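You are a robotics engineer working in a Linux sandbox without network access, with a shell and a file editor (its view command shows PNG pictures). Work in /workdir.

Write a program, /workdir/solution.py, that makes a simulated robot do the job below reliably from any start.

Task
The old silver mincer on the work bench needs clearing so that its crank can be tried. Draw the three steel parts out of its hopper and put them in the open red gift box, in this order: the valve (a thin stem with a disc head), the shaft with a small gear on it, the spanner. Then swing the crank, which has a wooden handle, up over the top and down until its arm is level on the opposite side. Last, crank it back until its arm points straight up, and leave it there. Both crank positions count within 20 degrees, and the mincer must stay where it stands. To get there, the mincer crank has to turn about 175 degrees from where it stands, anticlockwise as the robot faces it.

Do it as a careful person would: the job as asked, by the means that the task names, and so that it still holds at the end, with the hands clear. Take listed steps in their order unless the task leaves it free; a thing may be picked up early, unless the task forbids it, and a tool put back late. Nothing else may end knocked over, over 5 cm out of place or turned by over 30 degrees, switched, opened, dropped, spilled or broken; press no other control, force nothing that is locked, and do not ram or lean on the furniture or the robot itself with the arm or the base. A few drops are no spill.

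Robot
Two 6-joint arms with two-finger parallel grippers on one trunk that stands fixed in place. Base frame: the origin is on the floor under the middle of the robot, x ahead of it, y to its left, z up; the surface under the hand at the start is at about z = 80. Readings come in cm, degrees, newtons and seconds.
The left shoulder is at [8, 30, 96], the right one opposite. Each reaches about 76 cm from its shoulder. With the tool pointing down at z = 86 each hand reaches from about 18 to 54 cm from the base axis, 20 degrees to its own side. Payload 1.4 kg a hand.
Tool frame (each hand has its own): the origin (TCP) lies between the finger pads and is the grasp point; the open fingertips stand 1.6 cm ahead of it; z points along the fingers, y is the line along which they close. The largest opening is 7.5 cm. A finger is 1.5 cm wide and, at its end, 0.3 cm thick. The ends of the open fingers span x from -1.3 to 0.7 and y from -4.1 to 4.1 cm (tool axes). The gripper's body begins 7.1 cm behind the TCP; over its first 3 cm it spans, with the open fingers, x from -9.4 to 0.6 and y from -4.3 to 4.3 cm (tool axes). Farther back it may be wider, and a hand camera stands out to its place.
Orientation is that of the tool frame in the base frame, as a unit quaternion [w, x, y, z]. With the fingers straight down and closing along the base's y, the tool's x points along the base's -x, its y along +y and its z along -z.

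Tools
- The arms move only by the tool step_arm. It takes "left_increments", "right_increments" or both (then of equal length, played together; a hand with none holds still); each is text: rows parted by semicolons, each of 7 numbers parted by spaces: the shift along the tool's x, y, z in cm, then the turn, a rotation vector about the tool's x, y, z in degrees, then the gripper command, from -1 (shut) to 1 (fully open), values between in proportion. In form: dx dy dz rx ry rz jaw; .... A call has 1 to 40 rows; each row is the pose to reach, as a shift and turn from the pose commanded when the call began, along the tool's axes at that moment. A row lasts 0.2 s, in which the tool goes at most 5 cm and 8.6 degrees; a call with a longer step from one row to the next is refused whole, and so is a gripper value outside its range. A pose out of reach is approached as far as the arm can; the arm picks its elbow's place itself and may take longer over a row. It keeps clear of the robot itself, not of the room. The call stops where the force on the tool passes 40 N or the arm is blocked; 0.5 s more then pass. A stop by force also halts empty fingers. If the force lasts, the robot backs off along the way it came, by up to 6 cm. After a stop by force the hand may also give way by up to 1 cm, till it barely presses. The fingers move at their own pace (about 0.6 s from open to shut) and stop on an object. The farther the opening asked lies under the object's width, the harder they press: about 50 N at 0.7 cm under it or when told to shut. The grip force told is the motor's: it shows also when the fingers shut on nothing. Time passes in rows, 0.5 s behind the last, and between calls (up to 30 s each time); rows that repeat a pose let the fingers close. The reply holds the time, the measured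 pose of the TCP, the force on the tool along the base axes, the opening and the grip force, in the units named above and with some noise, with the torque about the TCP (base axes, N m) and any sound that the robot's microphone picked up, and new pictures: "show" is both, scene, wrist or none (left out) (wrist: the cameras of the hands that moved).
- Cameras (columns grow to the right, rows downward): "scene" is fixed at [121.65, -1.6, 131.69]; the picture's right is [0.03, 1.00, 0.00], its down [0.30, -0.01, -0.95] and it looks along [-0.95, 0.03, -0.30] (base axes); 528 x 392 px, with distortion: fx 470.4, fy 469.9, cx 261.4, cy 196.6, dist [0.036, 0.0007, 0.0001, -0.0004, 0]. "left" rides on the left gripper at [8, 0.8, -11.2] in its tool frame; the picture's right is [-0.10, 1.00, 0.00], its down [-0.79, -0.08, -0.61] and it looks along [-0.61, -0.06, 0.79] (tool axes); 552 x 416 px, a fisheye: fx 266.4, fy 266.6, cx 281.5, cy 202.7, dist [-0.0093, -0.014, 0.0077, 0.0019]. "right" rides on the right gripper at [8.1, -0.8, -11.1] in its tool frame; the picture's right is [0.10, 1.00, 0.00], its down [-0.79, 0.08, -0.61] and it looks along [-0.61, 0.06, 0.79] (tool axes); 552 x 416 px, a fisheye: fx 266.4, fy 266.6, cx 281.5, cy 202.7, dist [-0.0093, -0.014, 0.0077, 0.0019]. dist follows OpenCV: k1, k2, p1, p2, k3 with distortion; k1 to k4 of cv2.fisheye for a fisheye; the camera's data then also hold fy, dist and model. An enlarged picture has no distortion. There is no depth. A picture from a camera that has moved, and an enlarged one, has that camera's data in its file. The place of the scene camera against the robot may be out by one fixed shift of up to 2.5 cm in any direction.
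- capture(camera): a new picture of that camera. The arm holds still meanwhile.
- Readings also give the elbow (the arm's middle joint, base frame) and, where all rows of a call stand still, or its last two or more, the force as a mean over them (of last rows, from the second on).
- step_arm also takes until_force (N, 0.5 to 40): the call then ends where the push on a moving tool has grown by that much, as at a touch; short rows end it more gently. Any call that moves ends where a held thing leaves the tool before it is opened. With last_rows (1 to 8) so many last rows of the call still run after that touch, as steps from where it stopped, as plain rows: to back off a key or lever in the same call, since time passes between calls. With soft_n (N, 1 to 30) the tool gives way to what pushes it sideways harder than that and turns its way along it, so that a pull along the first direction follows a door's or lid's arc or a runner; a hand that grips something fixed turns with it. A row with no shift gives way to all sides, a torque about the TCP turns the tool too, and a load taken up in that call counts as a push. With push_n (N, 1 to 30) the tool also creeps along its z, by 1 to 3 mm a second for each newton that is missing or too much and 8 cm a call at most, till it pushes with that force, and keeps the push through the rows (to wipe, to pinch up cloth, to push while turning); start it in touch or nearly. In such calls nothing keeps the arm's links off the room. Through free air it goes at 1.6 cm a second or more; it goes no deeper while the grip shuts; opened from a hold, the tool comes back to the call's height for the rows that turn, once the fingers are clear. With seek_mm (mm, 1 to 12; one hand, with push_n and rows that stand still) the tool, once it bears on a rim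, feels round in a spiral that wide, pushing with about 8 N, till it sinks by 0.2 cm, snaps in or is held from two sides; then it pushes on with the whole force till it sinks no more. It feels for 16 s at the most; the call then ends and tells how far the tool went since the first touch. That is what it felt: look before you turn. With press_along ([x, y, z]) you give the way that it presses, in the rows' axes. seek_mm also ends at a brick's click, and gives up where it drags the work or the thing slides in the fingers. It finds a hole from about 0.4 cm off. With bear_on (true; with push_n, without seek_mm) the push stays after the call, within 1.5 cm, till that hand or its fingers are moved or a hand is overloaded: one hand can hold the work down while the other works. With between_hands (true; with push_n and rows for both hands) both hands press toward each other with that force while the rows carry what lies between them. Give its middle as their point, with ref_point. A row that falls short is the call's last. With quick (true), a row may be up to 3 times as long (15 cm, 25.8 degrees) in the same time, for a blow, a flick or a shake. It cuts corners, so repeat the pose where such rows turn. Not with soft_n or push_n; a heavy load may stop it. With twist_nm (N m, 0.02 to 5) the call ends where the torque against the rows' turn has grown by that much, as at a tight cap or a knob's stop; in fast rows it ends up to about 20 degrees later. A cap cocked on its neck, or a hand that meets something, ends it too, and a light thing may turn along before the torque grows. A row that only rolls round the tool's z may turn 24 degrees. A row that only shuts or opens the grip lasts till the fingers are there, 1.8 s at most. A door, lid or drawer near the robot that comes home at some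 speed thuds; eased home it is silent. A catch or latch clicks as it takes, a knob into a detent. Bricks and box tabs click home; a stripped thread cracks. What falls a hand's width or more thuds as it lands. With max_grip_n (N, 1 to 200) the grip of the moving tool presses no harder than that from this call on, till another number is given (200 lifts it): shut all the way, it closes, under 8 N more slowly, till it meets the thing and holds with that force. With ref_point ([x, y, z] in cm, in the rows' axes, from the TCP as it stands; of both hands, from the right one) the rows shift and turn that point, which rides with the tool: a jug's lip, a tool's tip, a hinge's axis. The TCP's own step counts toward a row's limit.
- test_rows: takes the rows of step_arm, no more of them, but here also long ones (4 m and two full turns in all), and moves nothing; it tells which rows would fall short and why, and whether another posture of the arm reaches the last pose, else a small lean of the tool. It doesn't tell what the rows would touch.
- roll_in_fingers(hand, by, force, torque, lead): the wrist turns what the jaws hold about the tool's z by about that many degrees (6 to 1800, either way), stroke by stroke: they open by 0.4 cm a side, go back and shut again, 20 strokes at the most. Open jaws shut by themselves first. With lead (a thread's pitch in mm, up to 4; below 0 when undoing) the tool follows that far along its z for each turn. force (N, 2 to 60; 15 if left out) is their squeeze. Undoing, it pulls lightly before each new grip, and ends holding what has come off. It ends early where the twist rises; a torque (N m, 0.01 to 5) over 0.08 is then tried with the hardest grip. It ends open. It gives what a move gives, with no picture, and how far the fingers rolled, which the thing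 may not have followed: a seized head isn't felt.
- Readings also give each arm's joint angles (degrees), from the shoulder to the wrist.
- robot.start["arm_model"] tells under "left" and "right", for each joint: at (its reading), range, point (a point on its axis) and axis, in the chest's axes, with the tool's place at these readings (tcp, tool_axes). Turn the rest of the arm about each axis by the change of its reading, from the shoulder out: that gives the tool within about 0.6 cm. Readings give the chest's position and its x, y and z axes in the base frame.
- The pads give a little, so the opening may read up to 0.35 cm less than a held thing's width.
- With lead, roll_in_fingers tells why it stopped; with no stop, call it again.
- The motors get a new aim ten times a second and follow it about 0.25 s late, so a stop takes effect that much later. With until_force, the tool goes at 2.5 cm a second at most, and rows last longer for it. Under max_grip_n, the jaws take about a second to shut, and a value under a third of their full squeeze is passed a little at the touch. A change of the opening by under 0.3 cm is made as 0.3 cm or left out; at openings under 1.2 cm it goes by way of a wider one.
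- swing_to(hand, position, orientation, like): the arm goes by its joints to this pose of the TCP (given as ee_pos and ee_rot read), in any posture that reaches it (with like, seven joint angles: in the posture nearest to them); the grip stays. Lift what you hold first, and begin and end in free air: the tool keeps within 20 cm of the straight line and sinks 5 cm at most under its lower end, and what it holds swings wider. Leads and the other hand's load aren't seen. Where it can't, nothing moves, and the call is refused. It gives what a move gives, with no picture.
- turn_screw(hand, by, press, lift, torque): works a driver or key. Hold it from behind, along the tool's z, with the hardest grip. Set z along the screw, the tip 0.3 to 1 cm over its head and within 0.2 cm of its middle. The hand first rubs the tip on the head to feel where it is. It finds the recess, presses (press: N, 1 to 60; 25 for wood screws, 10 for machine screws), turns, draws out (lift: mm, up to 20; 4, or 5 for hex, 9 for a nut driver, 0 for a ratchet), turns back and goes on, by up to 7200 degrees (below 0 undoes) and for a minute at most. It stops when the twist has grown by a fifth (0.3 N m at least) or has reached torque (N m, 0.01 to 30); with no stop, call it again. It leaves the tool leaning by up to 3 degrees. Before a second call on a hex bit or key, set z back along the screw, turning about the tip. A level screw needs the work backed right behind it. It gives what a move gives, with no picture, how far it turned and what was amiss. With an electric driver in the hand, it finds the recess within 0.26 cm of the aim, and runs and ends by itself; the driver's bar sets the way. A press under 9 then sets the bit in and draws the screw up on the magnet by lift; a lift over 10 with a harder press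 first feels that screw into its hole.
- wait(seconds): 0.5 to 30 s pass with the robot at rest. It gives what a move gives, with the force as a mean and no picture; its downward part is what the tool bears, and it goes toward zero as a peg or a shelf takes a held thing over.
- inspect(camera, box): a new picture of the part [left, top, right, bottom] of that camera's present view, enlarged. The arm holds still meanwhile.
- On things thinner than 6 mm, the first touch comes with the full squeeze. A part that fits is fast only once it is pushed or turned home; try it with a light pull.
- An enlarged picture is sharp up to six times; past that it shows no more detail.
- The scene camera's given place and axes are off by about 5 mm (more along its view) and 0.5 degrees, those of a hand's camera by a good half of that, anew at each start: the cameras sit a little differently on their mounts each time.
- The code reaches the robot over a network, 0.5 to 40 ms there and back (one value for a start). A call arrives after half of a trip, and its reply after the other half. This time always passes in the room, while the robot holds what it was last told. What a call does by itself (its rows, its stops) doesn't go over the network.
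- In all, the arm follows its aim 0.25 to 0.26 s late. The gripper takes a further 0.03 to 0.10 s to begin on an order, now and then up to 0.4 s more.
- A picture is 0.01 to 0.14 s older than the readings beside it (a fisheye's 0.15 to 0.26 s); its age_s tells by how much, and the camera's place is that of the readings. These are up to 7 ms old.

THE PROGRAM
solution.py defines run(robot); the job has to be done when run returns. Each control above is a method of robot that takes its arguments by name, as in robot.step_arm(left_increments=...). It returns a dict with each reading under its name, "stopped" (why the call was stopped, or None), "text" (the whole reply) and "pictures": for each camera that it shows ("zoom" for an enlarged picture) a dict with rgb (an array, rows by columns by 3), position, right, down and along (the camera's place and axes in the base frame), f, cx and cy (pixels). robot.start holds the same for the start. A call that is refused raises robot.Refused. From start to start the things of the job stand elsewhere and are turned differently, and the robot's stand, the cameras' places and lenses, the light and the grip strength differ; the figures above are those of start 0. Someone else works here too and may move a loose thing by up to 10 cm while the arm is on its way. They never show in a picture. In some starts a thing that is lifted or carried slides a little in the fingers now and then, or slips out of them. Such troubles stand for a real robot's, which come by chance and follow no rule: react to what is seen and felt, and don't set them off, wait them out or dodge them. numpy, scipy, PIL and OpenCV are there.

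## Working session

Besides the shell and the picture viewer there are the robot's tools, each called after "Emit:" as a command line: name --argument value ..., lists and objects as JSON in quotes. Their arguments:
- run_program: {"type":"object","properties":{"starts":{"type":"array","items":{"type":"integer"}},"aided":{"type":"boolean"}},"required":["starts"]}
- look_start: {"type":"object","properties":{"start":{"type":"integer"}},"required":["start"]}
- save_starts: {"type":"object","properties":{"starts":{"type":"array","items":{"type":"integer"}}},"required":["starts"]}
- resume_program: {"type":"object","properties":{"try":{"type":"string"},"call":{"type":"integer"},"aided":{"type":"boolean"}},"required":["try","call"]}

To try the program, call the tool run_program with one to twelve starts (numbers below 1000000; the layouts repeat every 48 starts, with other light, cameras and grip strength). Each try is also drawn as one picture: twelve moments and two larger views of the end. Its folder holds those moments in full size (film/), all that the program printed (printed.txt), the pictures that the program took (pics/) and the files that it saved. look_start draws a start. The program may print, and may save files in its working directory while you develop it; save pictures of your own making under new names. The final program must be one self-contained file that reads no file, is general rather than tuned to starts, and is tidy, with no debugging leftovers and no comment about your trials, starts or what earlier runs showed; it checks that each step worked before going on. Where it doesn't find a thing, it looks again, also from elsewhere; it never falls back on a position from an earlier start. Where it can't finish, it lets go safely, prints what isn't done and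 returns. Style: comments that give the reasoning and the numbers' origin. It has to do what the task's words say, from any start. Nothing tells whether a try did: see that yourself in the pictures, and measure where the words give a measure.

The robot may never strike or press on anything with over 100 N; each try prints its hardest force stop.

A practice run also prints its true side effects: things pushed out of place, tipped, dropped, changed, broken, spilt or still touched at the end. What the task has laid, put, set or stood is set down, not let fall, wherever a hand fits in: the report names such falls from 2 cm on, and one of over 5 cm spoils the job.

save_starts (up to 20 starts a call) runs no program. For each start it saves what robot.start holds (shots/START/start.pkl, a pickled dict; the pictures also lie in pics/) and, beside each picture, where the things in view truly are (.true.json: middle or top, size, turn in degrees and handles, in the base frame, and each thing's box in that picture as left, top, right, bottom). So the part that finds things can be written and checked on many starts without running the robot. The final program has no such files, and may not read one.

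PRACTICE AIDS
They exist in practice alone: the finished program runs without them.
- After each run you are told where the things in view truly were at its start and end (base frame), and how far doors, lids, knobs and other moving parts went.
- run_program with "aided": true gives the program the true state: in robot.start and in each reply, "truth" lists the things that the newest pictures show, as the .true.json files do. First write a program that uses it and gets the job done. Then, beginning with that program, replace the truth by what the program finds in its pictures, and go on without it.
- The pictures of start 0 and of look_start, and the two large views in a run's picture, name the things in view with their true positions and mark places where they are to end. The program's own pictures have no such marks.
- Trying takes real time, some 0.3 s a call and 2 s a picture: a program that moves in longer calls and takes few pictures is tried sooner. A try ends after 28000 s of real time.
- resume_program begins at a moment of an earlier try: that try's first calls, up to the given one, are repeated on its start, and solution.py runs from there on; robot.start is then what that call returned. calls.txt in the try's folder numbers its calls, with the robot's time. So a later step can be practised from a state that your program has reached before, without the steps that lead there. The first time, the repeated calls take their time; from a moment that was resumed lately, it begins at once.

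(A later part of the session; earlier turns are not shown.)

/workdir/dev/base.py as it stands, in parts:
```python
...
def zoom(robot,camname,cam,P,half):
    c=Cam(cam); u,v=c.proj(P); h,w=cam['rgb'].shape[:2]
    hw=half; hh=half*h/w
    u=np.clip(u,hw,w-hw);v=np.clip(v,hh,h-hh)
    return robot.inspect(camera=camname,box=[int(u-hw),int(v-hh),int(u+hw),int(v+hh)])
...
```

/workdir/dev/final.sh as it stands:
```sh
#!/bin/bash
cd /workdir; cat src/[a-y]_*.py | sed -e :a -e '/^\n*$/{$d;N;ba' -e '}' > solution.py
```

```bash
cd /workdir && cat src/d_arms.py src/c_things.py
```

```text
# ---------------------------------------------------------------------- arms
# Links and limits are those of robot.start["arm_model"], the limits drawn in by 2 degrees.

UPPER_ARM, FOREARM, WRIST = 26.39, 25.23, 7.4
WRIST_TO_TCP = np.array([4.41, 0, 16.62])
ZEROS = np.array([0, 90, 13.76, 76.29, 0, 0])  # the joints' readings with the arm stretched out level
LOWEST, HIGHEST = np.array([-148, -88, 2, -88, -88, -118]), np.array([148, 118, 175, 88, 88, 118])
STIFFNESS = np.array([80, 80, 80, 10, 10, 10])  # N m a radian: the force readings against the joints' lag


class Trouble(Exception):
    """A step has gone wrong, or can't be done as things stand."""


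def solve_joints(base, T):
    """Joint angles for one or many tool poses, and by how many cm the arm could stretch farther."""
    R = T[..., :3, :3]
    wrist = T[..., :3, 3] - R @ WRIST_TO_TCP - base
    heading = np.arctan2(wrist[..., 1], wrist[..., 0])
    ahead = np.stack([np.cos(heading), np.sin(heading), 0 * heading], -1)
    x_side, y_side, z_side = ((R[..., k] * np.cross(Z, ahead)).sum(-1) for k in range(3))
    tilt = np.arctan2((R[..., 2] * ahead).sum(-1), -R[..., 2, 2])
    out = np.hypot(wrist[..., 0], wrist[..., 1]) - 2 - WRIST * np.sin(tilt)
    up = wrist[..., 2] + WRIST * np.cos(tilt)
    span = np.hypot(out, up)
    bend = np.arccos(((span ** 2 - UPPER_ARM ** 2 - FOREARM ** 2) / (2 * UPPER_ARM * FOREARM)).clip(-1, 1))
    rise = np.arctan2(up, out) + np.arctan2(FOREARM * np.sin(bend), UPPER_ARM + FOREARM * np.cos(bend))
    angles = [heading, -rise, bend, rise - bend - tilt, np.arcsin(z_side.clip(-1, 1)), np.arctan2(x_side, y_side)]
    return np.degrees(np.stack(angles, -1)) + ZEROS, UPPER_ARM + FOREARM - span


def joint_places(base, joints):
    """Where the elbow and the wrist's two joints are."""
    heading, drop, bend, nod = (joints - ZEROS)[:4]
    slopes = np.radians(np.cumsum([drop, bend, nod + 90]))
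    links = np.stack([np.cos(slopes), 0 * slopes, -np.sin(slopes)], 1) * [[UPPER_ARM], [FOREARM], [WRIST]]
    return base + (2 * X + np.cumsum(links, 0)) @ rot(Z, heading).T


def tool_pose(base, joints):
    heading, drop, bend, nod, side, roll = joints - ZEROS
    R = rot(Z, heading) @ rot(Y, drop + bend + nod) @ rot(X, side) @ pointing(0, 0, roll)
    return pose(joint_places(base, joints)[2] + R @ WRIST_TO_TCP, R)


class Belief:
    """A Kalman filter over everything that the pictures tell about, in named groups of numbers.

    The hands lie up to 2 cm and 6 degrees from their readings. One constant offset for each joint explains
    that to about 0.2 cm and 0.7 degrees; the rest, the play, holds only near one posture. Every sight of a
    known shape tells something about both."""

    PLAY = 0.5  # degrees in each joint

    def __init__(self):
        sizes = {"left": 6, "right": 6, "left play": 6, "right play": 6,  # joint offsets
                 "mincer": 4, "box": 4,  # x, y, z, heading
                 "crank": 1, "part": 6}  # its angle; shift and turn of the part in hand or about to be taken
        ends = np.cumsum(list(sizes.values()))
        self.slots = {name: slice(end - size, end) for (name, size), end in zip(sizes.items(), ends)}
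        self.state, self.covariance = np.zeros(ends[-1]), np.zeros((ends[-1], ends[-1]))
        for side in ("left", "right"):
            self.reset(side, 0, [0.7, 2.2, 2.5, 3, 1.8, 3])
            self.reset(side + " play", 0, self.PLAY)

    def __getitem__(self, name):
        return self.state[self.slots[name]]

    def scale(self, name, factor):
        slot = self.slots[name]
        self.state[slot] *= factor
        self.covariance[slot] *= factor
        self.covariance[:, slot] *= factor

    def loosen(self, name, deviations):
        slot = self.slots[name]
        self.covariance[slot, slot] += np.diag(np.square(deviations) * np.ones(len(self[name])))

    def reset(self, name, values, deviations):
        self.scale(name, 0)
        self.state[self.slots[name]] = values
        self.loosen(name, deviations)

    def travel(self, side, degrees):
        """What was learnt about an arm's play fades over some 40 degrees of its joints' travel."""
        kept = np.exp(-degrees / 40)
        self.scale(side + " play", kept)
        self.loosen(side + " play", self.PLAY * np.sqrt(1 - kept ** 2))

    def standing(self, name):
        return pose(self[name][:3], rot(Z, self[name][3]))

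    def stand(self, name, T, height, shift, turn):
        self.reset(name, [*T[:2, 3], height, turn_of(T[:3, :3])[2]], [shift, shift, 0.2, turn])

    def effect(self, place, centre):
        """How each number of the state nudges the pose that the function place gives."""
        before, columns = place(), []
        for i in range(len(self.state)):
            self.state[i] += 0.01
            columns.append(nudge_between(before, place(), centre) / 0.01)
            self.state[i] -= 0.01
        return np.array(columns).T

    def learn(self, J, doubt, match):
        gain = self.covariance @ J.T @ inv(doubt)
        self.state += gain @ match.d
        self.covariance -= gain @ (doubt - match.covariance) @ gain.T


class Arm:
    """One arm, steered in true poses: its readings corrected by the belief."""

    def __init__(self, robot, side, belief):
        self.robot, self.side, self.belief = robot, side, belief
        self.base = np.array([6, 30 if side == "left" else -30, 96])
        # The place of rest lies before the crank's sweep, and outside the other arm's room.
        self.rest = pose([36, 30 if side == "left" else -42, 108], pointing(-10, 45))
        self.reply = self.reading = self.joints = self.width = None
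        self.note(robot.start)
        self.opening, self.laden = 7.5, False
        self.aim = self.joints  # the joint angles last commanded
        self.way = np.zeros(6)  # the direction in which each joint last turned
        self.sag = np.zeros(6)  # how far each joint gives under the load
        self.lens = View(robot.start["pictures"][side], inv(self.reading))  # the camera in the tool's frame
        self.mount = np.eye(4)
        self.calibrate_camera(robot.start["pictures"][side])

    def note(self, reply):
        w, x, y, z = reply[self.side + "_ee_rot"]
        self.reading = pose(reply[self.side + "_ee_pos"], Rotation.from_quat([x, y, z, w]).as_matrix())
        self.reply, self.joints = reply, solve_joints(self.base, self.reading)[0]
        self.width = reply[self.side + "_width"]

    @property
    def offsets(self):
        return self.belief[self.side] + self.belief[self.side + " play"]

    @property
    def pose(self):
        return tool_pose(self.base, self.joints + self.offsets)

    def slack(self, T):
        """How well poses are in reach, in cm of stretch or 8 degrees to a joint's limit; below 0 they aren't."""
        joints, spare = solve_joints(self.base, np.asarray(T))
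        joints = joints - self.offsets
        return np.minimum(spare, np.minimum(joints - LOWEST, HIGHEST - joints).min(-1) / 8)

    @staticmethod
    def friction(joints):
        """By how many degrees each joint stops short of its aim; the shoulder's grows with its load."""
        drop, bend = np.radians(joints - ZEROS)[1:3]
        out = UPPER_ARM * np.cos(drop) + FOREARM * np.cos(drop + bend)
        return np.array([0.17, max(0.3, 0.019 * out), 0.55, 0.5, 0.33, 0.25])

    def send(self, aims, **options):
        """Commands joint angles row by row. Tells whether all rows were in reach."""
        before, poses, aims = self.joints, [tool_pose(self.base, self.aim)], np.array(aims)
        aims[:, 2] = np.maximum(aims[:, 2], ZEROS[2] + 3)  # the elbow never goes through its straight place
        for aim in aims:
            poses += line(poses[-1], tool_pose(self.base, aim), 4.8, 8.3)  # a row may go 5 cm and 8.6 degrees
        for first in range(0, len(poses) - 1, 40):
            rows = [inv(poses[first]) @ T for T in poses[first + 1:first + 41]]
            text = ";".join(" ".join("%.4f" % value for value in (*T[:3, 3], *turn_of(T[:3, :3]),
                                                                  self.opening / 3.75 - 1)) for T in rows)
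            self.note(self.robot.step_arm(**{self.side + "_increments": text}, **options))
            stopped, short = self.reply["stopped"], "out of reach" in self.reply["text"]
            if stopped or short:
                break
        self.belief.travel(self.side, norm(self.joints - before))
        self.aim = aims[-1]
        if stopped or short:  # the next rows count from where the arm is; a row that fell short keeps its lead
            self.aim, self.way = self.joints + (0 if stopped else (self.aim - self.joints).clip(-3, 3)), np.zeros(6)
        if stopped:
            self.note(self.robot.wait(seconds=1))  # fingers that have lost their part need time to shut
        if self.laden and self.width < 0.1:
            self.laden = False
            raise Trouble("the part has slipped out of the %s hand" % self.side)
        if stopped:
            raise Trouble(stopped)
        return not short

    def follow(self, path):
        """Goes through true poses, each joint led by its friction and sag so that it ends where it should."""
        at = start = self.joints
        lead, aims = self.aim - at, []
        for goal in solve_joints(self.base, np.array(path))[0] - self.offsets:
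            turning, far = np.abs(goal - at) > 0.1, np.abs(goal - start) > 2
            way = np.where(turning, np.sign(goal - at), self.way)
            # A joint that goes on a little the same way keeps the lead that it has just proved to need.
            # One that turns back a little gets less than its friction, as falling short is easier to mend.
            fresh = self.sag + way * self.friction(goal) * np.where(far, 1, 0.7)
            lead = np.where(far | (way != self.way), fresh, lead)
            at, self.way = np.where(turning, goal, at), way
            aims.append(at + lead)
        if not self.send(aims):
            return
        given = self.aim - self.joints - self.way * self.friction(self.joints)
        if norm(self.joints - start) > 10:  # no load here gives 2 degrees: more than that is a miscounted aim
            self.aim = self.aim - given + given.clip(-2, 2)
        self.sag += np.where(self.way * (self.joints - start) > 0.3, 0.5 * (given.clip(-2, 2) - self.sag), 0)

    def pull(self, path, force):
        """Goes through true poses, each joint led so that a hand that is held back pulls with a force along them.
        A plain move pulls askew then, as the arm is twice as stiff sideways as upward, and the wrist nods."""
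        goals = solve_joints(self.base, np.array(path))[0] - self.offsets
        along = unit(path[-1][:3, 3] - path[0][:3, 3])
        levers = np.array([tool_pose(self.base, self.joints + self.offsets + turn)[:3, 3] for turn in np.eye(6)])
        torques = force * np.degrees(levers - self.pose[:3, 3]) @ along / 100
        self.way = np.sign(goals[-1] - goals[0])
        self.send(goals + self.sag + self.way * self.friction(self.joints) + np.degrees(torques / STIFFNESS))

    def way_between(self, start, goal, step):
        """The straight way; where that leaves the reach, the joints' own way, which doesn't."""
        path = line(start, goal, step)
        if self.slack(path).min() > 0:
            return path
        ends = solve_joints(self.base, np.array([start, goal]))[0]
        return [tool_pose(self.base, joints) for joints in np.linspace(*ends, len(path) + 1)[1:]]

    def move(self, goal, step=3.0, within=np.inf):
        """Goes straight to goal, step cm a row, and corrects itself until it is within so many cm."""
        if self.slack(goal) < -0.7:
            raise Trouble("a pose is out of the %s arm's reach" % self.side)
        self.follow(self.way_between(self.pose, goal, step))
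        for _ in range(5):
            if norm(self.pose[:3, 3] - goal[:3, 3]) > within:
                self.follow([goal])

    def grip(self, opening, **options):
        self.opening, self.laden = min(opening, 7.5), False
        self.send([self.aim], **options)

    def shut_on(self, width, force=200):
        """Shuts the fingers. Tells whether they stand at a thing's width; the pads give by up to 0.35 cm."""
        self.grip(0, max_grip_n=force)
        return max(width - 0.6, 0.1) < self.width < width + 0.25

    def way_back(self, T):
        """The way from a pose among the things to the place of rest: first back along the fingers."""
        clear = next((backed(T, by) for by in (12, 8, 4) if self.slack(backed(T, by)) > 0.3), T)
        return line(T, clear, 1.5) + self.way_between(clear, self.rest, 3)

    def withdraw(self):
        """Lets go of anything but a carried part, and takes the hand to its place of rest."""
        if not self.laden:
            self.grip(self.width + 2)  # no wider while things may stand close by
        if norm(self.pose[:3, 3] - self.rest[:3, 3]) > 3:
            self.follow(self.way_back(self.pose))
        if not self.laden:
            self.grip(7.5)

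    def calibrate_camera(self, picture):
        """The camera sits some 3 mm and 0.3 degrees from its given place; the fingertips show where."""
        view = View(picture, inv(self.reading))
        match = fit(view, fingertips(self.width, length=3.4), np.eye(4), view.eye, spread(0.28, 0.3, view.eye))
        if match.quality > 0.3:
            self.mount = inv(match.pose)

    def look(self, points=None, margin=1.5):
        """A new picture, enlarged to the given points with a margin in cm."""
        if points is None:
            picture = self.robot.capture(camera=self.side)["pictures"][self.side]
        else:
            local = apply(inv(self.pose @ self.mount), points)
            pixels = self.lens.project(local)
            rim = margin * self.lens.focal[0] / norm(local.mean(0) - self.lens.eye)
            size = np.array(self.lens.rgb.shape[1::-1])
            low = (pixels.min(0) - rim).clip(0, size - 60)
            high = (pixels.max(0) + rim).clip(low + 60, size)
            picture = self.robot.inspect(camera=self.side, box=[int(v) for v in (*low, *high)])["pictures"]["zoom"]
        return View(picture, self.pose @ self.mount @ inv(self.reading))

    def screen(self):
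        """The hand, as it hides things from a camera."""
        return Shape(finger_pieces(self.width, margin=0.12) + PALM), self.pose

    def sight(self, view, shape, place, centre, screens=(), good=0.3, faults=(0.08, 0.5), **options):
        """Looks in this hand's view for a shape near the pose that the function place gives, and learns from
        it. Tells whether it was found. centre is a point in the shape's frame, about the middle of what shows."""
        view.pose = self.pose @ self.mount @ self.lens.pose
        centre = apply(place(), centre)
        J = self.belief.effect(place, centre) - self.belief.effect(lambda: self.pose, centre)
        doubt = J @ self.belief.covariance @ J.T + spread(*faults, centre)
        match = fit(view, shape, place(), centre, doubt, [self.screen(), *screens], **options)
        if match.quality < good or match.count < 40:
            return False
        self.belief.learn(J, doubt, match)
        return True


# -------------------------------------------------------------------- things
# All sizes were measured in enlarged pictures of the things, to about 0.5 mm.

BENCH = 80.0  # height of the bench's top


class Part:
    """A steel part. Its z runs from its middle to the head that stands out of the hopper, its x away
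    from the robot through the spanner's flat side."""

    def __init__(self, name, pieces, middle, lean, socket, head, waist, tail_width, rest):
        self.name, self.shape = name, Shape(pieces)
        # The sockets stand in a row that is turned 25 degrees to the mincer, and lean along that row.
        self.seat = pose(middle, rot(Z, -25) @ rot(X, -lean))
        self.bare = [np.maximum(piece, [-np.inf, -np.inf, socket]) for piece in pieces]  # above the socket's mouth
        self.head_at, self.head_width = head  # where the left hand holds it, and how wide it is there
        self.waist_at, self.waist_width = waist  # the same for the right hand
        self.tail_width = tail_width
        # Lying on something level: its middle's height, its slope, and its waist's width as seen from above.
        self.rests_at, self.slope, self.lying_width = rest


def spanner_pieces():
    jaw = [(3.33, 0.6), (3.33, 1.17), (4.2, 1.12), (4.9, 0.82), (4.9, 0.6)]
    handle, neck = [(-4.9, 0.44), (1.54, 0.44)], [(1.54, 0.44), (2.69, 1.12), (3.33, 1.17)]
    mirrored = [[(z, -y) for z, y in outline] for outline in (handle, neck, jaw)]
    return [plate(outline, 0.4) for outline in (handle + mirrored[0], neck + mirrored[1], jaw, mirrored[2])]


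# The spanner stands close before the valve's stem, so the valve is taken by the rim of its disc: the pads
# begin 0.6 cm below the grasp point, which leaves 0.55 cm both to the rim and to the spanner's jaw.
VALVE = Part("valve", [lathe([(-5.4, 0.27), (3.7, 0.27)]), lathe([(3.7, 0.27), (4.4, 0.45)]),
                       lathe([(4.4, 0.45), (4.87, 0.79)]), lathe([(4.87, 0.79), (5.1, 1.7), (5.4, 1.7)], 20)],
             middle=(8.1, 0.2, 7.1), lean=27, socket=-2.9,
             head=(5.05, 3.4), waist=(0.0, 0.54), tail_width=0.54, rest=(1.0, 7.8, 0.54))
SHAFT = Part("shaft", [lathe([(-5.65, 0.42), (-1.65, 0.42)]), lathe([(-1.65, 0.6), (1.3, 0.6)]),
                       lathe([(-0.71, 1.18), (1.03, 1.18)], 16), lathe([(1.3, 0.36), (4.56, 0.36)]),
                       lathe([(4.56, 0.44), (5.65, 0.44)])],
             middle=(4.6, -3.3, 7.3), lean=-14.6, socket=-2.9,
             head=(3.4, 0.8), waist=(-0.3, 2.36), tail_width=0.84, rest=(1.15, 0, 2.36))
SPANNER = Part("spanner", spanner_pieces(),
               middle=(6.85, 0.15, 6.8), lean=9, socket=-2.3,
               head=(3.3, 2.34), waist=(-0.7, 0.4), tail_width=0.4, rest=(0.2, 0, 0.88))
PARTS = [VALVE, SHAFT, SPANNER]

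# The mincer's frame lies at the crank's pivot, with x along the crank's axis, away from the robot.
PIVOT_HEIGHT = 10.7
HOPPER_TOP = np.array([6.0, -1.0, 6.0])  # the middle of the hopper's mouth and of the parts in it
ALONG_X = pose(R=rot(Y, 90))

# The hopper's oval, slightly tilted mouth, and its throat at the barrel: each a frame and two half axes.
MOUTH = pose([5.84, -0.42, 4.71], rot(Y, -4.1) @ rot(X, -1.6) @ rot(Z, -28.6)), (3.7, 4.81)
THROAT = pose([5.74, -0.54, 1.0], rot(Z, -28.6)), (2.94, 3.9)


def in_oval(oval, angles, inset, shares=1):
    """Points at these angles, at shares of the way out to an oval that is drawn in by inset."""
    frame, (a, b) = oval
    return apply(frame, (shares * np.array([(a - inset) * np.cos(angles), (b - inset) * np.sin(angles), 0 * angles])).T)


def hopper_pieces():
    """The hopper's wall in 24 staves."""
    angles = np.linspace(0, 2 * np.pi, 25)
    rings = np.stack([in_oval(oval, angles, wall) for oval in (MOUTH, THROAT) for wall in (0, 0.3)], 1)
    return [rings[i:i + 2].reshape(-1, 3) for i in range(24)]


BODY = hopper_pieces() + placed(ALONG_X, [lathe(profile, 16) for profile in (
    [(-0.72, 1.39), (0.47, 1.39)], [(0.5, 1.06), (1.45, 1.06)],  # hub and neck
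    [(1.45, 1.68), (2.2, 2.32), (3.5, 2.89), (10.5, 2.9)], [(10.55, 3.41), (13.15, 3.41)])])  # barrel and ring
# The four-legged foot and the strands at the outlet are only kept clear of, so rough hulls will do.
FOOT = [lathe([(-PIVOT_HEIGHT, 5.5), (-2.5, 2)]) + 6.3 * X, block((13, -3.5, -PIVOT_HEIGHT), (20.5, 3.5, 3))]

# The crank's angle counts from level on the robot's right, up over the top (90) to level on its left (180).
CRANK_RADIUS = 17.28
CRANK_AT_REST = 5.7
HANDLE_TIP = -9.17
HANDLE_WIDTH = 2.34
CRANK_MIDDLE = np.array([-3.0, -12, 0])
CRANK = placed(pose([0, -CRANK_RADIUS, 0]) @ ALONG_X, [
    lathe([(HANDLE_TIP, 0.7), (-8, 1.09), (-6.5, 1.17), (-5, 1.17), (-3, 1.01), (-1.42, 0.81)], 16),
    lathe([(-1.42, 1.14), (-0.64, 1.14)], 16)]) + [
    np.vstack([block((-0.29, 0, -1.03), (0.11, 0, 1.03)),
               block((-1.17, -CRANK_RADIUS, -0.49), (-0.77, -CRANK_RADIUS, 0.49))])]


def crank_turn(angle):
    return pose(R=rot(X, -angle))


# The gift box's frame lies on the bench under its middle.
BOX_HALF, BOX_WALL, BOX_HEIGHT, BOX_FLOOR = 6.55, 0.25, 9.7, 0.7
BOX = Shape([block((BOX_HALF - BOX_WALL, -BOX_HALF, 0), (BOX_HALF, BOX_HALF, BOX_HEIGHT)) @ rot(Z, turn).T
             for turn in (0, 90, 180, 270)])

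# A finger is a wedge with one flat side at x = 0.58; its sections are (z, x of the slanting side, thickness).
FINGER = [(1.4, -0.53, 0.27), (0.5, -1.34, 0.37), (-1.5, -2.95, 0.76), (-4.2, -5.2, 1.9),
          (-4.8, -9.4, 2.7), (-6.3, -9.4, 2.7)]
PALM = [block((-9.4, -4.3, -9), (0.6, 4.3, -6.3)), lathe([(-17, 3), (-9, 3)], 8) - 4.41 * X]
CAMERA = [block((-1.5, -1.3, -12.8), (8, 1.3, -11.8)), block((7.2, -2, -14.1), (10.6, 2, -10.7))]


def finger_pieces(opening, sections=FINGER, margin=0.0):
    rings = [block((x - margin, opening / 2 - margin, z + margin), (0.58 + margin, opening / 2 + t + margin, z))
             for z, x, t in sections]
    return [np.vstack(pair) * [1, side, 1] for side in (1, -1) for pair in zip(rings, rings[1:])]


def fingertips(opening, held=(), length=5.0):
    """The last cm of the fingers, whose outline is plain, with the pieces that they hold."""
    return Shape([*finger_pieces(opening), *held], cut=FINGER[0][0] - length)
```

```bash
cd /workdir && cat runs/033_start9600/printed.txt; ls runs/033_start9600/film; grep -n wait runs/033_start9600/calls.txt; python - <<'E'
from PIL import Image
r='runs/033_start9640/'
fs=['pics/022_zoom.png','pics/024_zoom.png','film/01_35s.png','pics/043_zoom.png','pics/055_zoom.png','film/02_57s.png']
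ims=[Image.open(r+f).convert('RGB') for f in fs]
ims=[i.rotate(180) if 'zoom' in f else i for i,f in zip(ims,fs)]
print([i.size for i in ims])
W=Image.new('RGB',(1650,900))
for k,i in enumerate(ims):
    i.thumbnail((550,450)); W.paste(i,(550*(k%3),450*(k//3)))
W.save('dev/m.png')
E
```

```text
Trouble: stopped in row 7 (left hand): the held thing left the tool; the commanded pose is now the measured one
Done: the three parts are in the gift box, and the crank has been over and stands upright.
00_0s.png
01_23s.png
02_41s.png
03_64s.png
04_80s.png
05_103s.png
06_124s.png
07_156s.png
08_183s.png
09_234s.png
10_275s.png
11_340s.png
83:83 110.9 s wait
[(552, 552), (552, 552), (640, 400), (552, 552), (552, 552), (640, 400)]
```

View /workdir/dev/m.png

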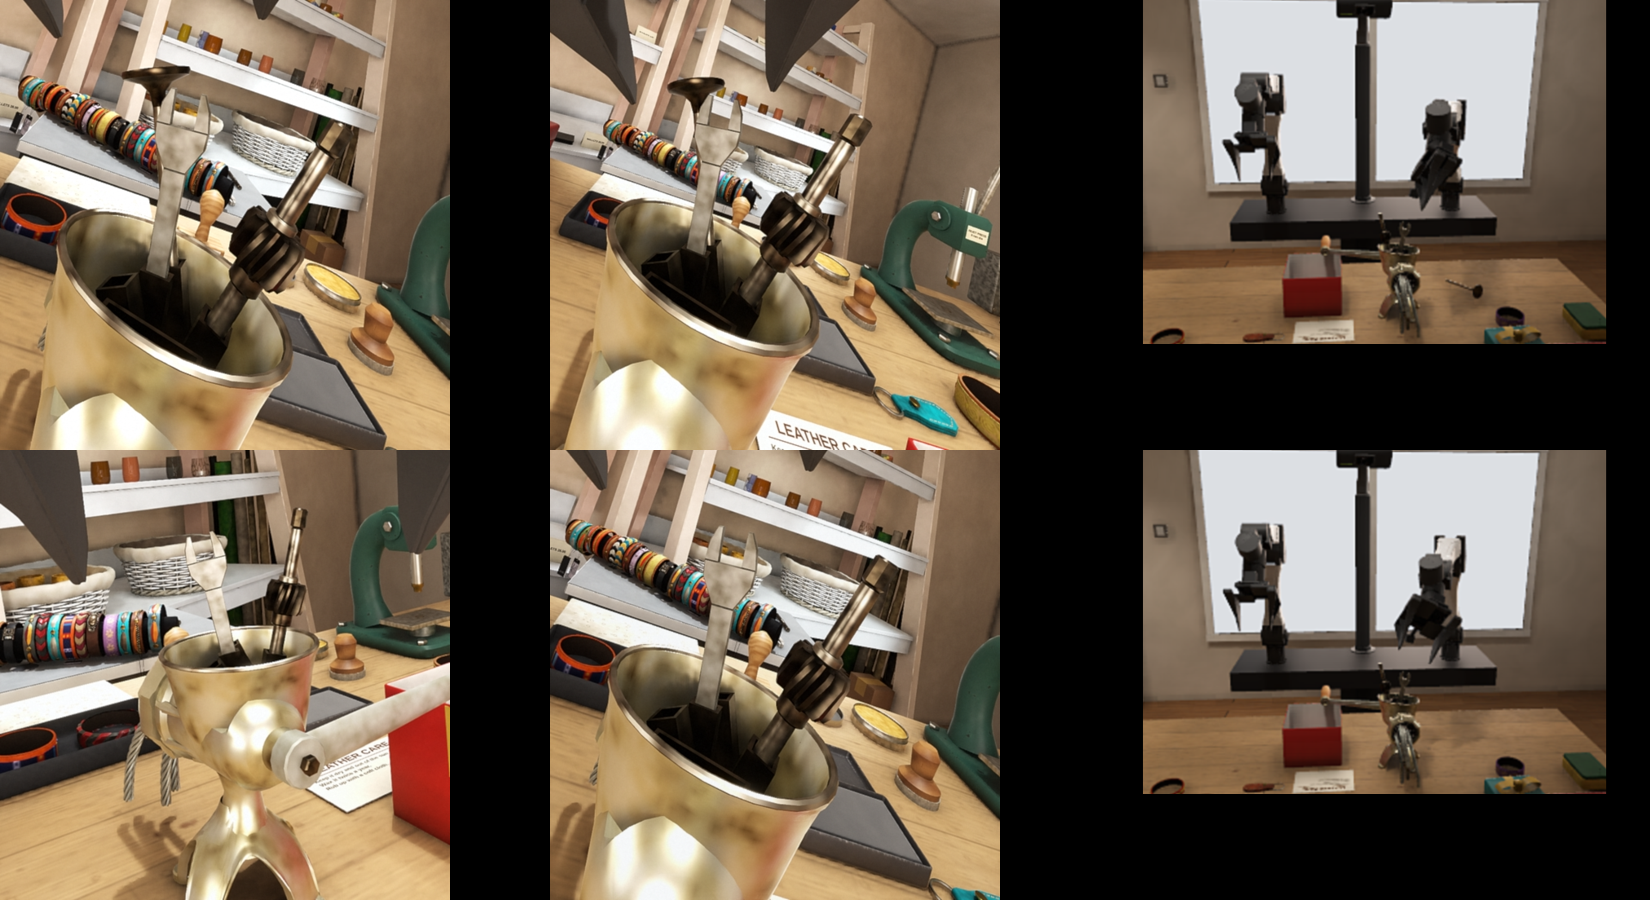

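```bash
cd /workdir && cat > solution.py <<'E'
from PIL import Image
def run(robot):
    s = robot.start
    print(s["text"][:900])
    for x in s.get("truth", []):
        if x["name"] in ("engine valve", "pinion shaft"): print(x)
    r = robot.capture(camera="left")
    for x in r.get("truth", []):
        if x["name"] in ("engine valve", "pinion shaft"): print(x)
    robot.inspect(camera="left", box=[190, 200, 400, 410])
    robot.inspect(camera="scene", box=[250, 120, 370, 240])
E
```

```text
(no output)
```

Emit:
resume_program --try "033_start9640" --call 24 --aided true

```text
start 9640: the program ran to its end; ended at 30 s after 3 calls; force stops 0; side effects: engine valve is still touched; picture: runs/034_start9640/film.png
truly, at the start (base frame, cm): engine valve middle [63.3, 5.3, 97.8], turned 65.0 degrees; gift box middle [56.0, -14.9, 84.8], turned -180.0 degrees; pinion shaft middle [59.8, 1.8, 98.0], turned 65.0 degrees; old spanner middle [62.0, 5.2, 97.5], turned 65.0 degrees; mincer crank middle [52.6, -6.6, 91.9], turned to -56.8 degrees (shut 0.0, open 360.0); strap drawer middle [55.7, -30.0, 66.9], slid to 0.0 (shut 0.0, open 32.0); tag drawer middle [55.7, 20.5, 66.9], slid to 0.0 (shut 0.0, open 32.0); ribbon bracelet middle [67.5, 29.0, 81.1], turned -90.0 degrees; leather key fob middle [70.0, -25.9, 80.3], turned -90.0 degrees; brown fob key ring middle [70.0, -21.8, 80.3], turned to -0.1 degrees (shut -120.0, open 120.0); mincer ornament middle [65.8, 4.9, 87.8], turned 90.0 degrees; corded bracelet middle [70.0, -44.0, 80.8], turned -90.0 degrees; sponge middle [70.0, 45.0, 81.6]; care card middle [68.5, -12.2, 80.1], turned -90.0 degrees; mincer ring nut middle [67.3, 5.1, 90.7], turned to 0.0 degrees (shut 0.0,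 open 120.0); leather key fob middle [76.5, -25.9, 80.3], turned -90.0 degrees
truly, at the end (base frame, cm): engine valve middle [63.3, 5.2, 97.8], turned 65.0 degrees; gift box middle [56.0, -14.9, 84.8], turned -180.0 degrees; pinion shaft middle [59.8, 1.8, 98.0], turned 65.0 degrees; old spanner middle [62.0, 5.2, 97.5], turned 65.0 degrees; mincer crank middle [52.6, -6.6, 91.9], turned to -56.8 degrees (shut 0.0, open 360.0); mincer ring nut middle [67.3, 5.1, 90.7], turned to 0.0 degrees (shut 0.0, open 120.0); mincer ornament middle [65.8, 4.9, 87.8], turned 90.0 degrees; care card middle [68.5, -12.2, 80.1], turned -90.0 degrees; ribbon bracelet middle [67.5, 29.0, 81.1], turned -90.0 degrees; box lid middle [79.2, 26.0, 83.2], turned -86.0 degrees; gift box middle [79.2, 26.0, 81.6], turned -86.0 degrees; woven bracelet middle [90.0, 11.5, 81.6], turned -90.0 degrees; braided bracelet middle [90.0, 2.5, 81.3], turned -90.0 degrees; velvet tray middle [90.0, 7.0, 81.1], turned -90.0 degrees; ink pad middle [84.0, -15.0, 80.8], turned -90.0 degrees; brown fob key ring middle [70.0, -21.8, 80.3], turned to -0.1 degrees (shut -120.0, open 120.0)
truly, parts that move: mincer crank turns from 0 (shut) to 360 (open) degrees: -56.8 at the start, -56.8 to -56.8 on the way, -56.8 at the end; strap drawer slides from 0 (shut) to 320 (open) mm: 0 at the start, 0 to 0 on the way, 0 at the end; tag drawer slides from 0 (shut) to 320 (open) mm: 0 at the start, 0 to 0 on the way, 0 at the end; brown fob key ring turns from -120 (shut) to 120 (open) degrees: -0.1 at the start, -0.1 to -0.1 on the way, -0.1 at the end; mincer ring nut turns from 0 (shut) to 120 (open) degrees: 0 at the start, 0 to 0 on the way, 0 at the end
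clock: 30.4
left_ee_pos: [64.66, 7.09, 102.68]
left_ee_rot: [0.486, -0.095, 0.845, -0.204]
left_wrist_force: [-5.5, 1.2, -0.1]
left_mean force: [-6.74, 2.29, -1.11]
left_torque: [-0.06, -0.02, 0.01]
left_width: 3.22
left_grasp_force: 51.2
left_joint angles: [20.2, 36.8, 0.0, 67.6, 12.0, 93.5, 30.9]
left_elbow: [22.71, 23.79, 117.11]
right_ee_pos: [40.02, -30.03, 108.01]
right_ee_rot: [0.292, -0.001, 0.956, 0.002]
right_wrist_force: [-2.9, -0.6, -2.8]
right_mean force: [-2.91, -0.6, -2.82]
right_torque: [0.01, -0.1, 0.05]
right_width: 7.5
right_grasp_force: 0.0
right_joint angles: [-0.2, -3.6, 0.0, 88.8, 60.9, 89.6, -0.2]
right_elbow: [6.29, -30.01, 122.3]
left joints allow a turn about the tool's z of: [150.0, -80.0]
chest position: [-0.0, 0.0, 96.01]
chest axes: [[1.0, 0.0, 0.0], [0.0, 1.0, 0.0], [0.0, 0.0, 1.0]]
{'name': 'engine valve', 'centre': [63.3, 5.2, 97.8], 'size': [3.5, 3.5, 10.8], 'yaw': 65.0, 'tilt': 26, 'foot_top_z': [92.2, 103.4]}
{'name': 'pinion shaft', 'centre': [59.8, 1.8, 98.0], 'size': [2.3, 2.3, 11.3], 'yaw': 65.0, 'tilt': 15, 'foot_top_z': [92.2, 103.7]}
{'name': 'engine valve', 'centre': [63.3, 5.2, 97.8], 'size': [3.5, 3.5, 10.8], 'yaw': 65.0, 'tilt': 26, 'foot_top_z': [92.2, 103.4]}
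{'name': 'pinion shaft', 'centre': [59.8, 1.8, 98.0], 'size': [2.3, 2.3, 11.3], 'yaw': 65.0, 'tilt': 15, 'foot_top_z': [92.2, 103.7]}
```

Emit:
resume_program --try "033_start9640" --call 25 --aided true

```text
start 9640: the program ran to its end; ended at 32 s after 3 calls; force stops 0; side effects: engine valve is still touched; picture: runs/035_start9640/film.png
truly, at the start (base frame, cm): engine valve middle [63.3, 5.3, 97.8], turned 65.0 degrees; gift box middle [56.0, -14.9, 84.8], turned -180.0 degrees; pinion shaft middle [59.8, 1.8, 98.0], turned 65.0 degrees; old spanner middle [62.0, 5.2, 97.5], turned 65.0 degrees; mincer crank middle [52.6, -6.6, 91.9], turned to -56.8 degrees (shut 0.0, open 360.0); strap drawer middle [55.7, -30.0, 66.9], slid to 0.0 (shut 0.0, open 32.0); tag drawer middle [55.7, 20.5, 66.9], slid to 0.0 (shut 0.0, open 32.0); ribbon bracelet middle [67.5, 29.0, 81.1], turned -90.0 degrees; leather key fob middle [70.0, -25.9, 80.3], turned -90.0 degrees; brown fob key ring middle [70.0, -21.8, 80.3], turned to -0.1 degrees (shut -120.0, open 120.0); mincer ornament middle [65.8, 4.9, 87.8], turned 90.0 degrees; corded bracelet middle [70.0, -44.0, 80.8], turned -90.0 degrees; sponge middle [70.0, 45.0, 81.6]; care card middle [68.5, -12.2, 80.1], turned -90.0 degrees; mincer ring nut middle [67.3, 5.1, 90.7], turned to 0.0 degrees (shut 0.0, open 120.0); leather key fob middle [76.5, -25.9, 80.3], turned -90.0 degrees
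truly, at the end (base frame, cm): engine valve middle [63.8, 6.1, 100.1], turned 65.0 degrees; gift box middle [56.0, -14.9, 84.8], turned -180.0 degrees; pinion shaft middle [59.8, 1.8, 98.0], turned 65.0 degrees; old spanner middle [62.0, 5.2, 97.5], turned 65.0 degrees; mincer crank middle [52.6, -6.6, 91.9], turned to -56.8 degrees (shut 0.0, open 360.0); mincer ring nut middle [67.3, 5.1, 90.7], turned to 0.0 degrees (shut 0.0, open 120.0); mincer ornament middle [65.8, 4.9, 87.8], turned 90.0 degrees; box lid middle [79.2, 26.0, 83.2], turned -86.0 degrees; ribbon bracelet middle [67.5, 29.0, 81.1], turned -90.0 degrees; care card middle [68.5, -12.2, 80.1], turned -90.0 degrees; gift box middle [79.2, 26.0, 81.6], turned -86.0 degrees; woven bracelet middle [90.0, 11.5, 81.6], turned -90.0 degrees; braided bracelet middle [90.0, 2.5, 81.3], turned -90.0 degrees; velvet tray middle [90.0, 7.0, 81.1], turned -90.0 degrees; ink pad middle [84.0, -15.0, 80.8], turned -90.0 degrees; brown fob key ring middle [70.0, -21.8, 80.3], turned to -0.1 degrees (shut -120.0, open 120.0)
truly, parts that move: mincer crank turns from 0 (shut) to 360 (open) degrees: -56.8 at the start, -56.8 to -56.8 on the way, -56.8 at the end; strap drawer slides from 0 (shut) to 320 (open) mm: 0 at the start, 0 to 0 on the way, 0 at the end; tag drawer slides from 0 (shut) to 320 (open) mm: 0 at the start, 0 to 0 on the way, 0 at the end; brown fob key ring turns from -120 (shut) to 120 (open) degrees: -0.1 at the start, -0.1 to -0.1 on the way, -0.1 at the end; mincer ring nut turns from 0 (shut) to 120 (open) degrees: 0 at the start, 0 to 0 on the way, 0 at the end
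clock: 32.3
left_ee_pos: [65.18, 8.04, 105.02]
left_ee_rot: [0.493, -0.095, 0.841, -0.203]
left_wrist_force: [-7.9, 1.8, -2.9]
left_torque: [0.05, 0.13, -0.04]
left_width: 3.22
left_grasp_force: 50.5
left_joint angles: [19.1, 36.8, 0.0, 63.0, 15.7, 92.8, 30.2]
left_elbow: [22.82, 24.19, 117.11]
right_ee_pos: [40.04, -30.04, 108.02]
right_ee_rot: [0.292, -0.001, 0.956, 0.002]
right_wrist_force: [-2.5, -0.6, -2.1]
right_torque: [0.02, -0.05, 0.05]
right_width: 7.5
right_grasp_force: 0.0
right_joint angles: [-0.2, -3.6, 0.0, 88.7, 60.9, 89.6, -0.2]
right_elbow: [6.29, -30.0, 122.29]
left joints allow a turn about the tool's z of: [150.0, -80.0]
chest position: [-0.0, 0.0, 96.01]
chest axes: [[1.0, 0.0, 0.0], [0.0, 1.0, 0.0], [0.0, 0.0, 1.0]]
{'name': 'engine valve', 'centre': [63.8, 6.1, 100.1], 'size': [3.5, 3.5, 10.8], 'yaw': 65.0, 'tilt': 25, 'foot_top_z': [94.5, 105.7]}
{'name': 'pinion shaft', 'centre': [59.8, 1.8, 98.0], 'size': [2.3, 2.3, 11.3], 'yaw': 65.0, 'tilt': 15, 'foot_top_z': [92.2, 103.7]}
{'name': 'engine valve', 'centre': [63.8, 6.1, 100.1], 'size': [3.5, 3.5, 10.8], 'yaw': 65.0, 'tilt': 25, 'foot_top_z': [94.5, 105.7]}
{'name': 'pinion shaft', 'centre': [59.8, 1.8, 98.0], 'size': [2.3, 2.3, 11.3], 'yaw': 65.0, 'tilt': 15, 'foot_top_z': [92.2, 103.7]}
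```

Emit:
resume_program --try "033_start9640" --call 26 --aided true

```text
start 9640: the program ran to its end; ended at 34 s after 3 calls; force stops 0; side effects: engine valve is still touched; picture: runs/036_start9640/film.png
truly, at the start (base frame, cm): engine valve middle [63.3, 5.3, 97.8], turned 65.0 degrees; gift box middle [56.0, -14.9, 84.8], turned -180.0 degrees; pinion shaft middle [59.8, 1.8, 98.0], turned 65.0 degrees; old spanner middle [62.0, 5.2, 97.5], turned 65.0 degrees; mincer crank middle [52.6, -6.6, 91.9], turned to -56.8 degrees (shut 0.0, open 360.0); strap drawer middle [55.7, -30.0, 66.9], slid to 0.0 (shut 0.0, open 32.0); tag drawer middle [55.7, 20.5, 66.9], slid to 0.0 (shut 0.0, open 32.0); ribbon bracelet middle [67.5, 29.0, 81.1], turned -90.0 degrees; leather key fob middle [70.0, -25.9, 80.3], turned -90.0 degrees; brown fob key ring middle [70.0, -21.8, 80.3], turned to -0.1 degrees (shut -120.0, open 120.0); mincer ornament middle [65.8, 4.9, 87.8], turned 90.0 degrees; corded bracelet middle [70.0, -44.0, 80.8], turned -90.0 degrees; sponge middle [70.0, 45.0, 81.6]; care card middle [68.5, -12.2, 80.1], turned -90.0 degrees; mincer ring nut middle [67.3, 5.1, 90.7], turned to 0.0 degrees (shut 0.0, open 120.0); leather key fob middle [76.5, -25.9, 80.3], turned -90.0 degrees
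truly, at the end (base frame, cm): engine valve middle [64.9, 7.1, 103.3], turned 64.0 degrees; gift box middle [56.0, -14.9, 84.8], turned -180.0 degrees; pinion shaft middle [59.8, 1.8, 98.0], turned 65.0 degrees; old spanner middle [62.0, 5.2, 97.5], turned 65.0 degrees; mincer crank middle [52.6, -6.6, 91.9], turned to -56.8 degrees (shut 0.0, open 360.0); mincer ring nut middle [67.3, 5.1, 90.7], turned to 0.0 degrees (shut 0.0, open 120.0); mincer ornament middle [65.8, 4.9, 87.8], turned 90.0 degrees; box lid middle [79.2, 26.0, 83.2], turned -86.0 degrees; ribbon bracelet middle [67.5, 29.0, 81.1], turned -90.0 degrees; gift box middle [79.2, 26.0, 81.6], turned -86.0 degrees; care card middle [68.5, -12.2, 80.1], turned -90.0 degrees; woven bracelet middle [90.0, 11.5, 81.6], turned -90.0 degrees; braided bracelet middle [90.0, 2.5, 81.3], turned -90.0 degrees; velvet tray middle [90.0, 7.0, 81.1], turned -90.0 degrees; ink pad middle [84.0, -15.0, 80.8], turned -90.0 degrees; leather key fob middle [70.0, -25.9, 80.3], turned -90.0 degrees
truly, parts that move: mincer crank turns from 0 (shut) to 360 (open) degrees: -56.8 at the start, -56.8 to -56.8 on the way, -56.8 at the end; strap drawer slides from 0 (shut) to 320 (open) mm: 0 at the start, 0 to 0 on the way, 0 at the end; tag drawer slides from 0 (shut) to 320 (open) mm: 0 at the start, 0 to 0 on the way, 0 at the end; brown fob key ring turns from -120 (shut) to 120 (open) degrees: -0.1 at the start, -0.1 to -0.1 on the way, -0.1 at the end; mincer ring nut turns from 0 (shut) to 120 (open) degrees: 0 at the start, 0 to 0 on the way, 0 at the end
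clock: 34.3
left_ee_pos: [66.07, 9.08, 108.26]
left_ee_rot: [0.508, -0.099, 0.83, -0.207]
left_wrist_force: [2.5, -2.0, 0.9]
left_torque: [0.01, 0.05, 0.05]
left_width: 3.22
left_grasp_force: 50.5
left_joint angles: [17.8, 37.9, 0.0, 55.5, 20.2, 92.2, 30.0]
left_elbow: [23.32, 24.39, 116.81]
right_ee_pos: [40.05, -30.04, 108.03]
right_ee_rot: [0.292, -0.001, 0.956, 0.002]
right_wrist_force: [-2.4, -0.6, -2.0]
right_torque: [0.02, -0.05, 0.05]
right_width: 7.5
right_grasp_force: 0.0
right_joint angles: [-0.2, -3.6, 0.0, 88.7, 60.9, 89.6, -0.2]
right_elbow: [6.29, -30.0, 122.29]
left joints allow a turn about the tool's z of: [150.0, -80.0]
chest position: [-0.0, 0.0, 96.01]
chest axes: [[1.0, 0.0, 0.0], [0.0, 1.0, 0.0], [0.0, 0.0, 1.0]]
{'name': 'engine valve', 'centre': [64.9, 7.1, 103.3], 'size': [3.5, 3.5, 10.8], 'yaw': 64.0, 'tilt': 25, 'foot_top_z': [97.6, 109.0]}
{'name': 'pinion shaft', 'centre': [59.8, 1.8, 98.0], 'size': [2.3, 2.3, 11.3], 'yaw': 65.0, 'tilt': 15, 'foot_top_z': [92.2, 103.7]}
{'name': 'engine valve', 'centre': [64.9, 7.1, 103.3], 'size': [3.5, 3.5, 10.8], 'yaw': 64.0, 'tilt': 25, 'foot_top_z': [97.6, 109.0]}
{'name': 'pinion shaft', 'centre': [59.8, 1.8, 98.0], 'size': [2.3, 2.3, 11.3], 'yaw': 65.0, 'tilt': 15, 'foot_top_z': [92.2, 103.7]}
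```

```bash
cd /workdir && bash dev/final.sh && cmp solution.py dev/solution_033.py && ls -d runs/03[4-9]* && ls runs/034*/pics
```

```text
runs/034_start9640
runs/035_start9640
runs/036_start9640
031_left.json
031_left.png
032_zoom.json
032_zoom.png
033_zoom.json
033_zoom.png
```

```bash
cd /workdir && python - <<'E'
from PIL import Image
import glob
fs=[sorted(glob.glob('runs/%s_start9640/pics/*zoom.png'%n))[k] for k in (0,1) for n in ('034','035','036')]
W=Image.new('RGB',(1500,1000))
for k,f in enumerate(fs):
    i=Image.open(f).convert('RGB'); i=i.rotate(180) if k<3 else i
    i.thumbnail((500,500)); W.paste(i,(500*(k%3),500*(k//3)))
W.save('dev/m.png')
E
```

```text
(no output)
```

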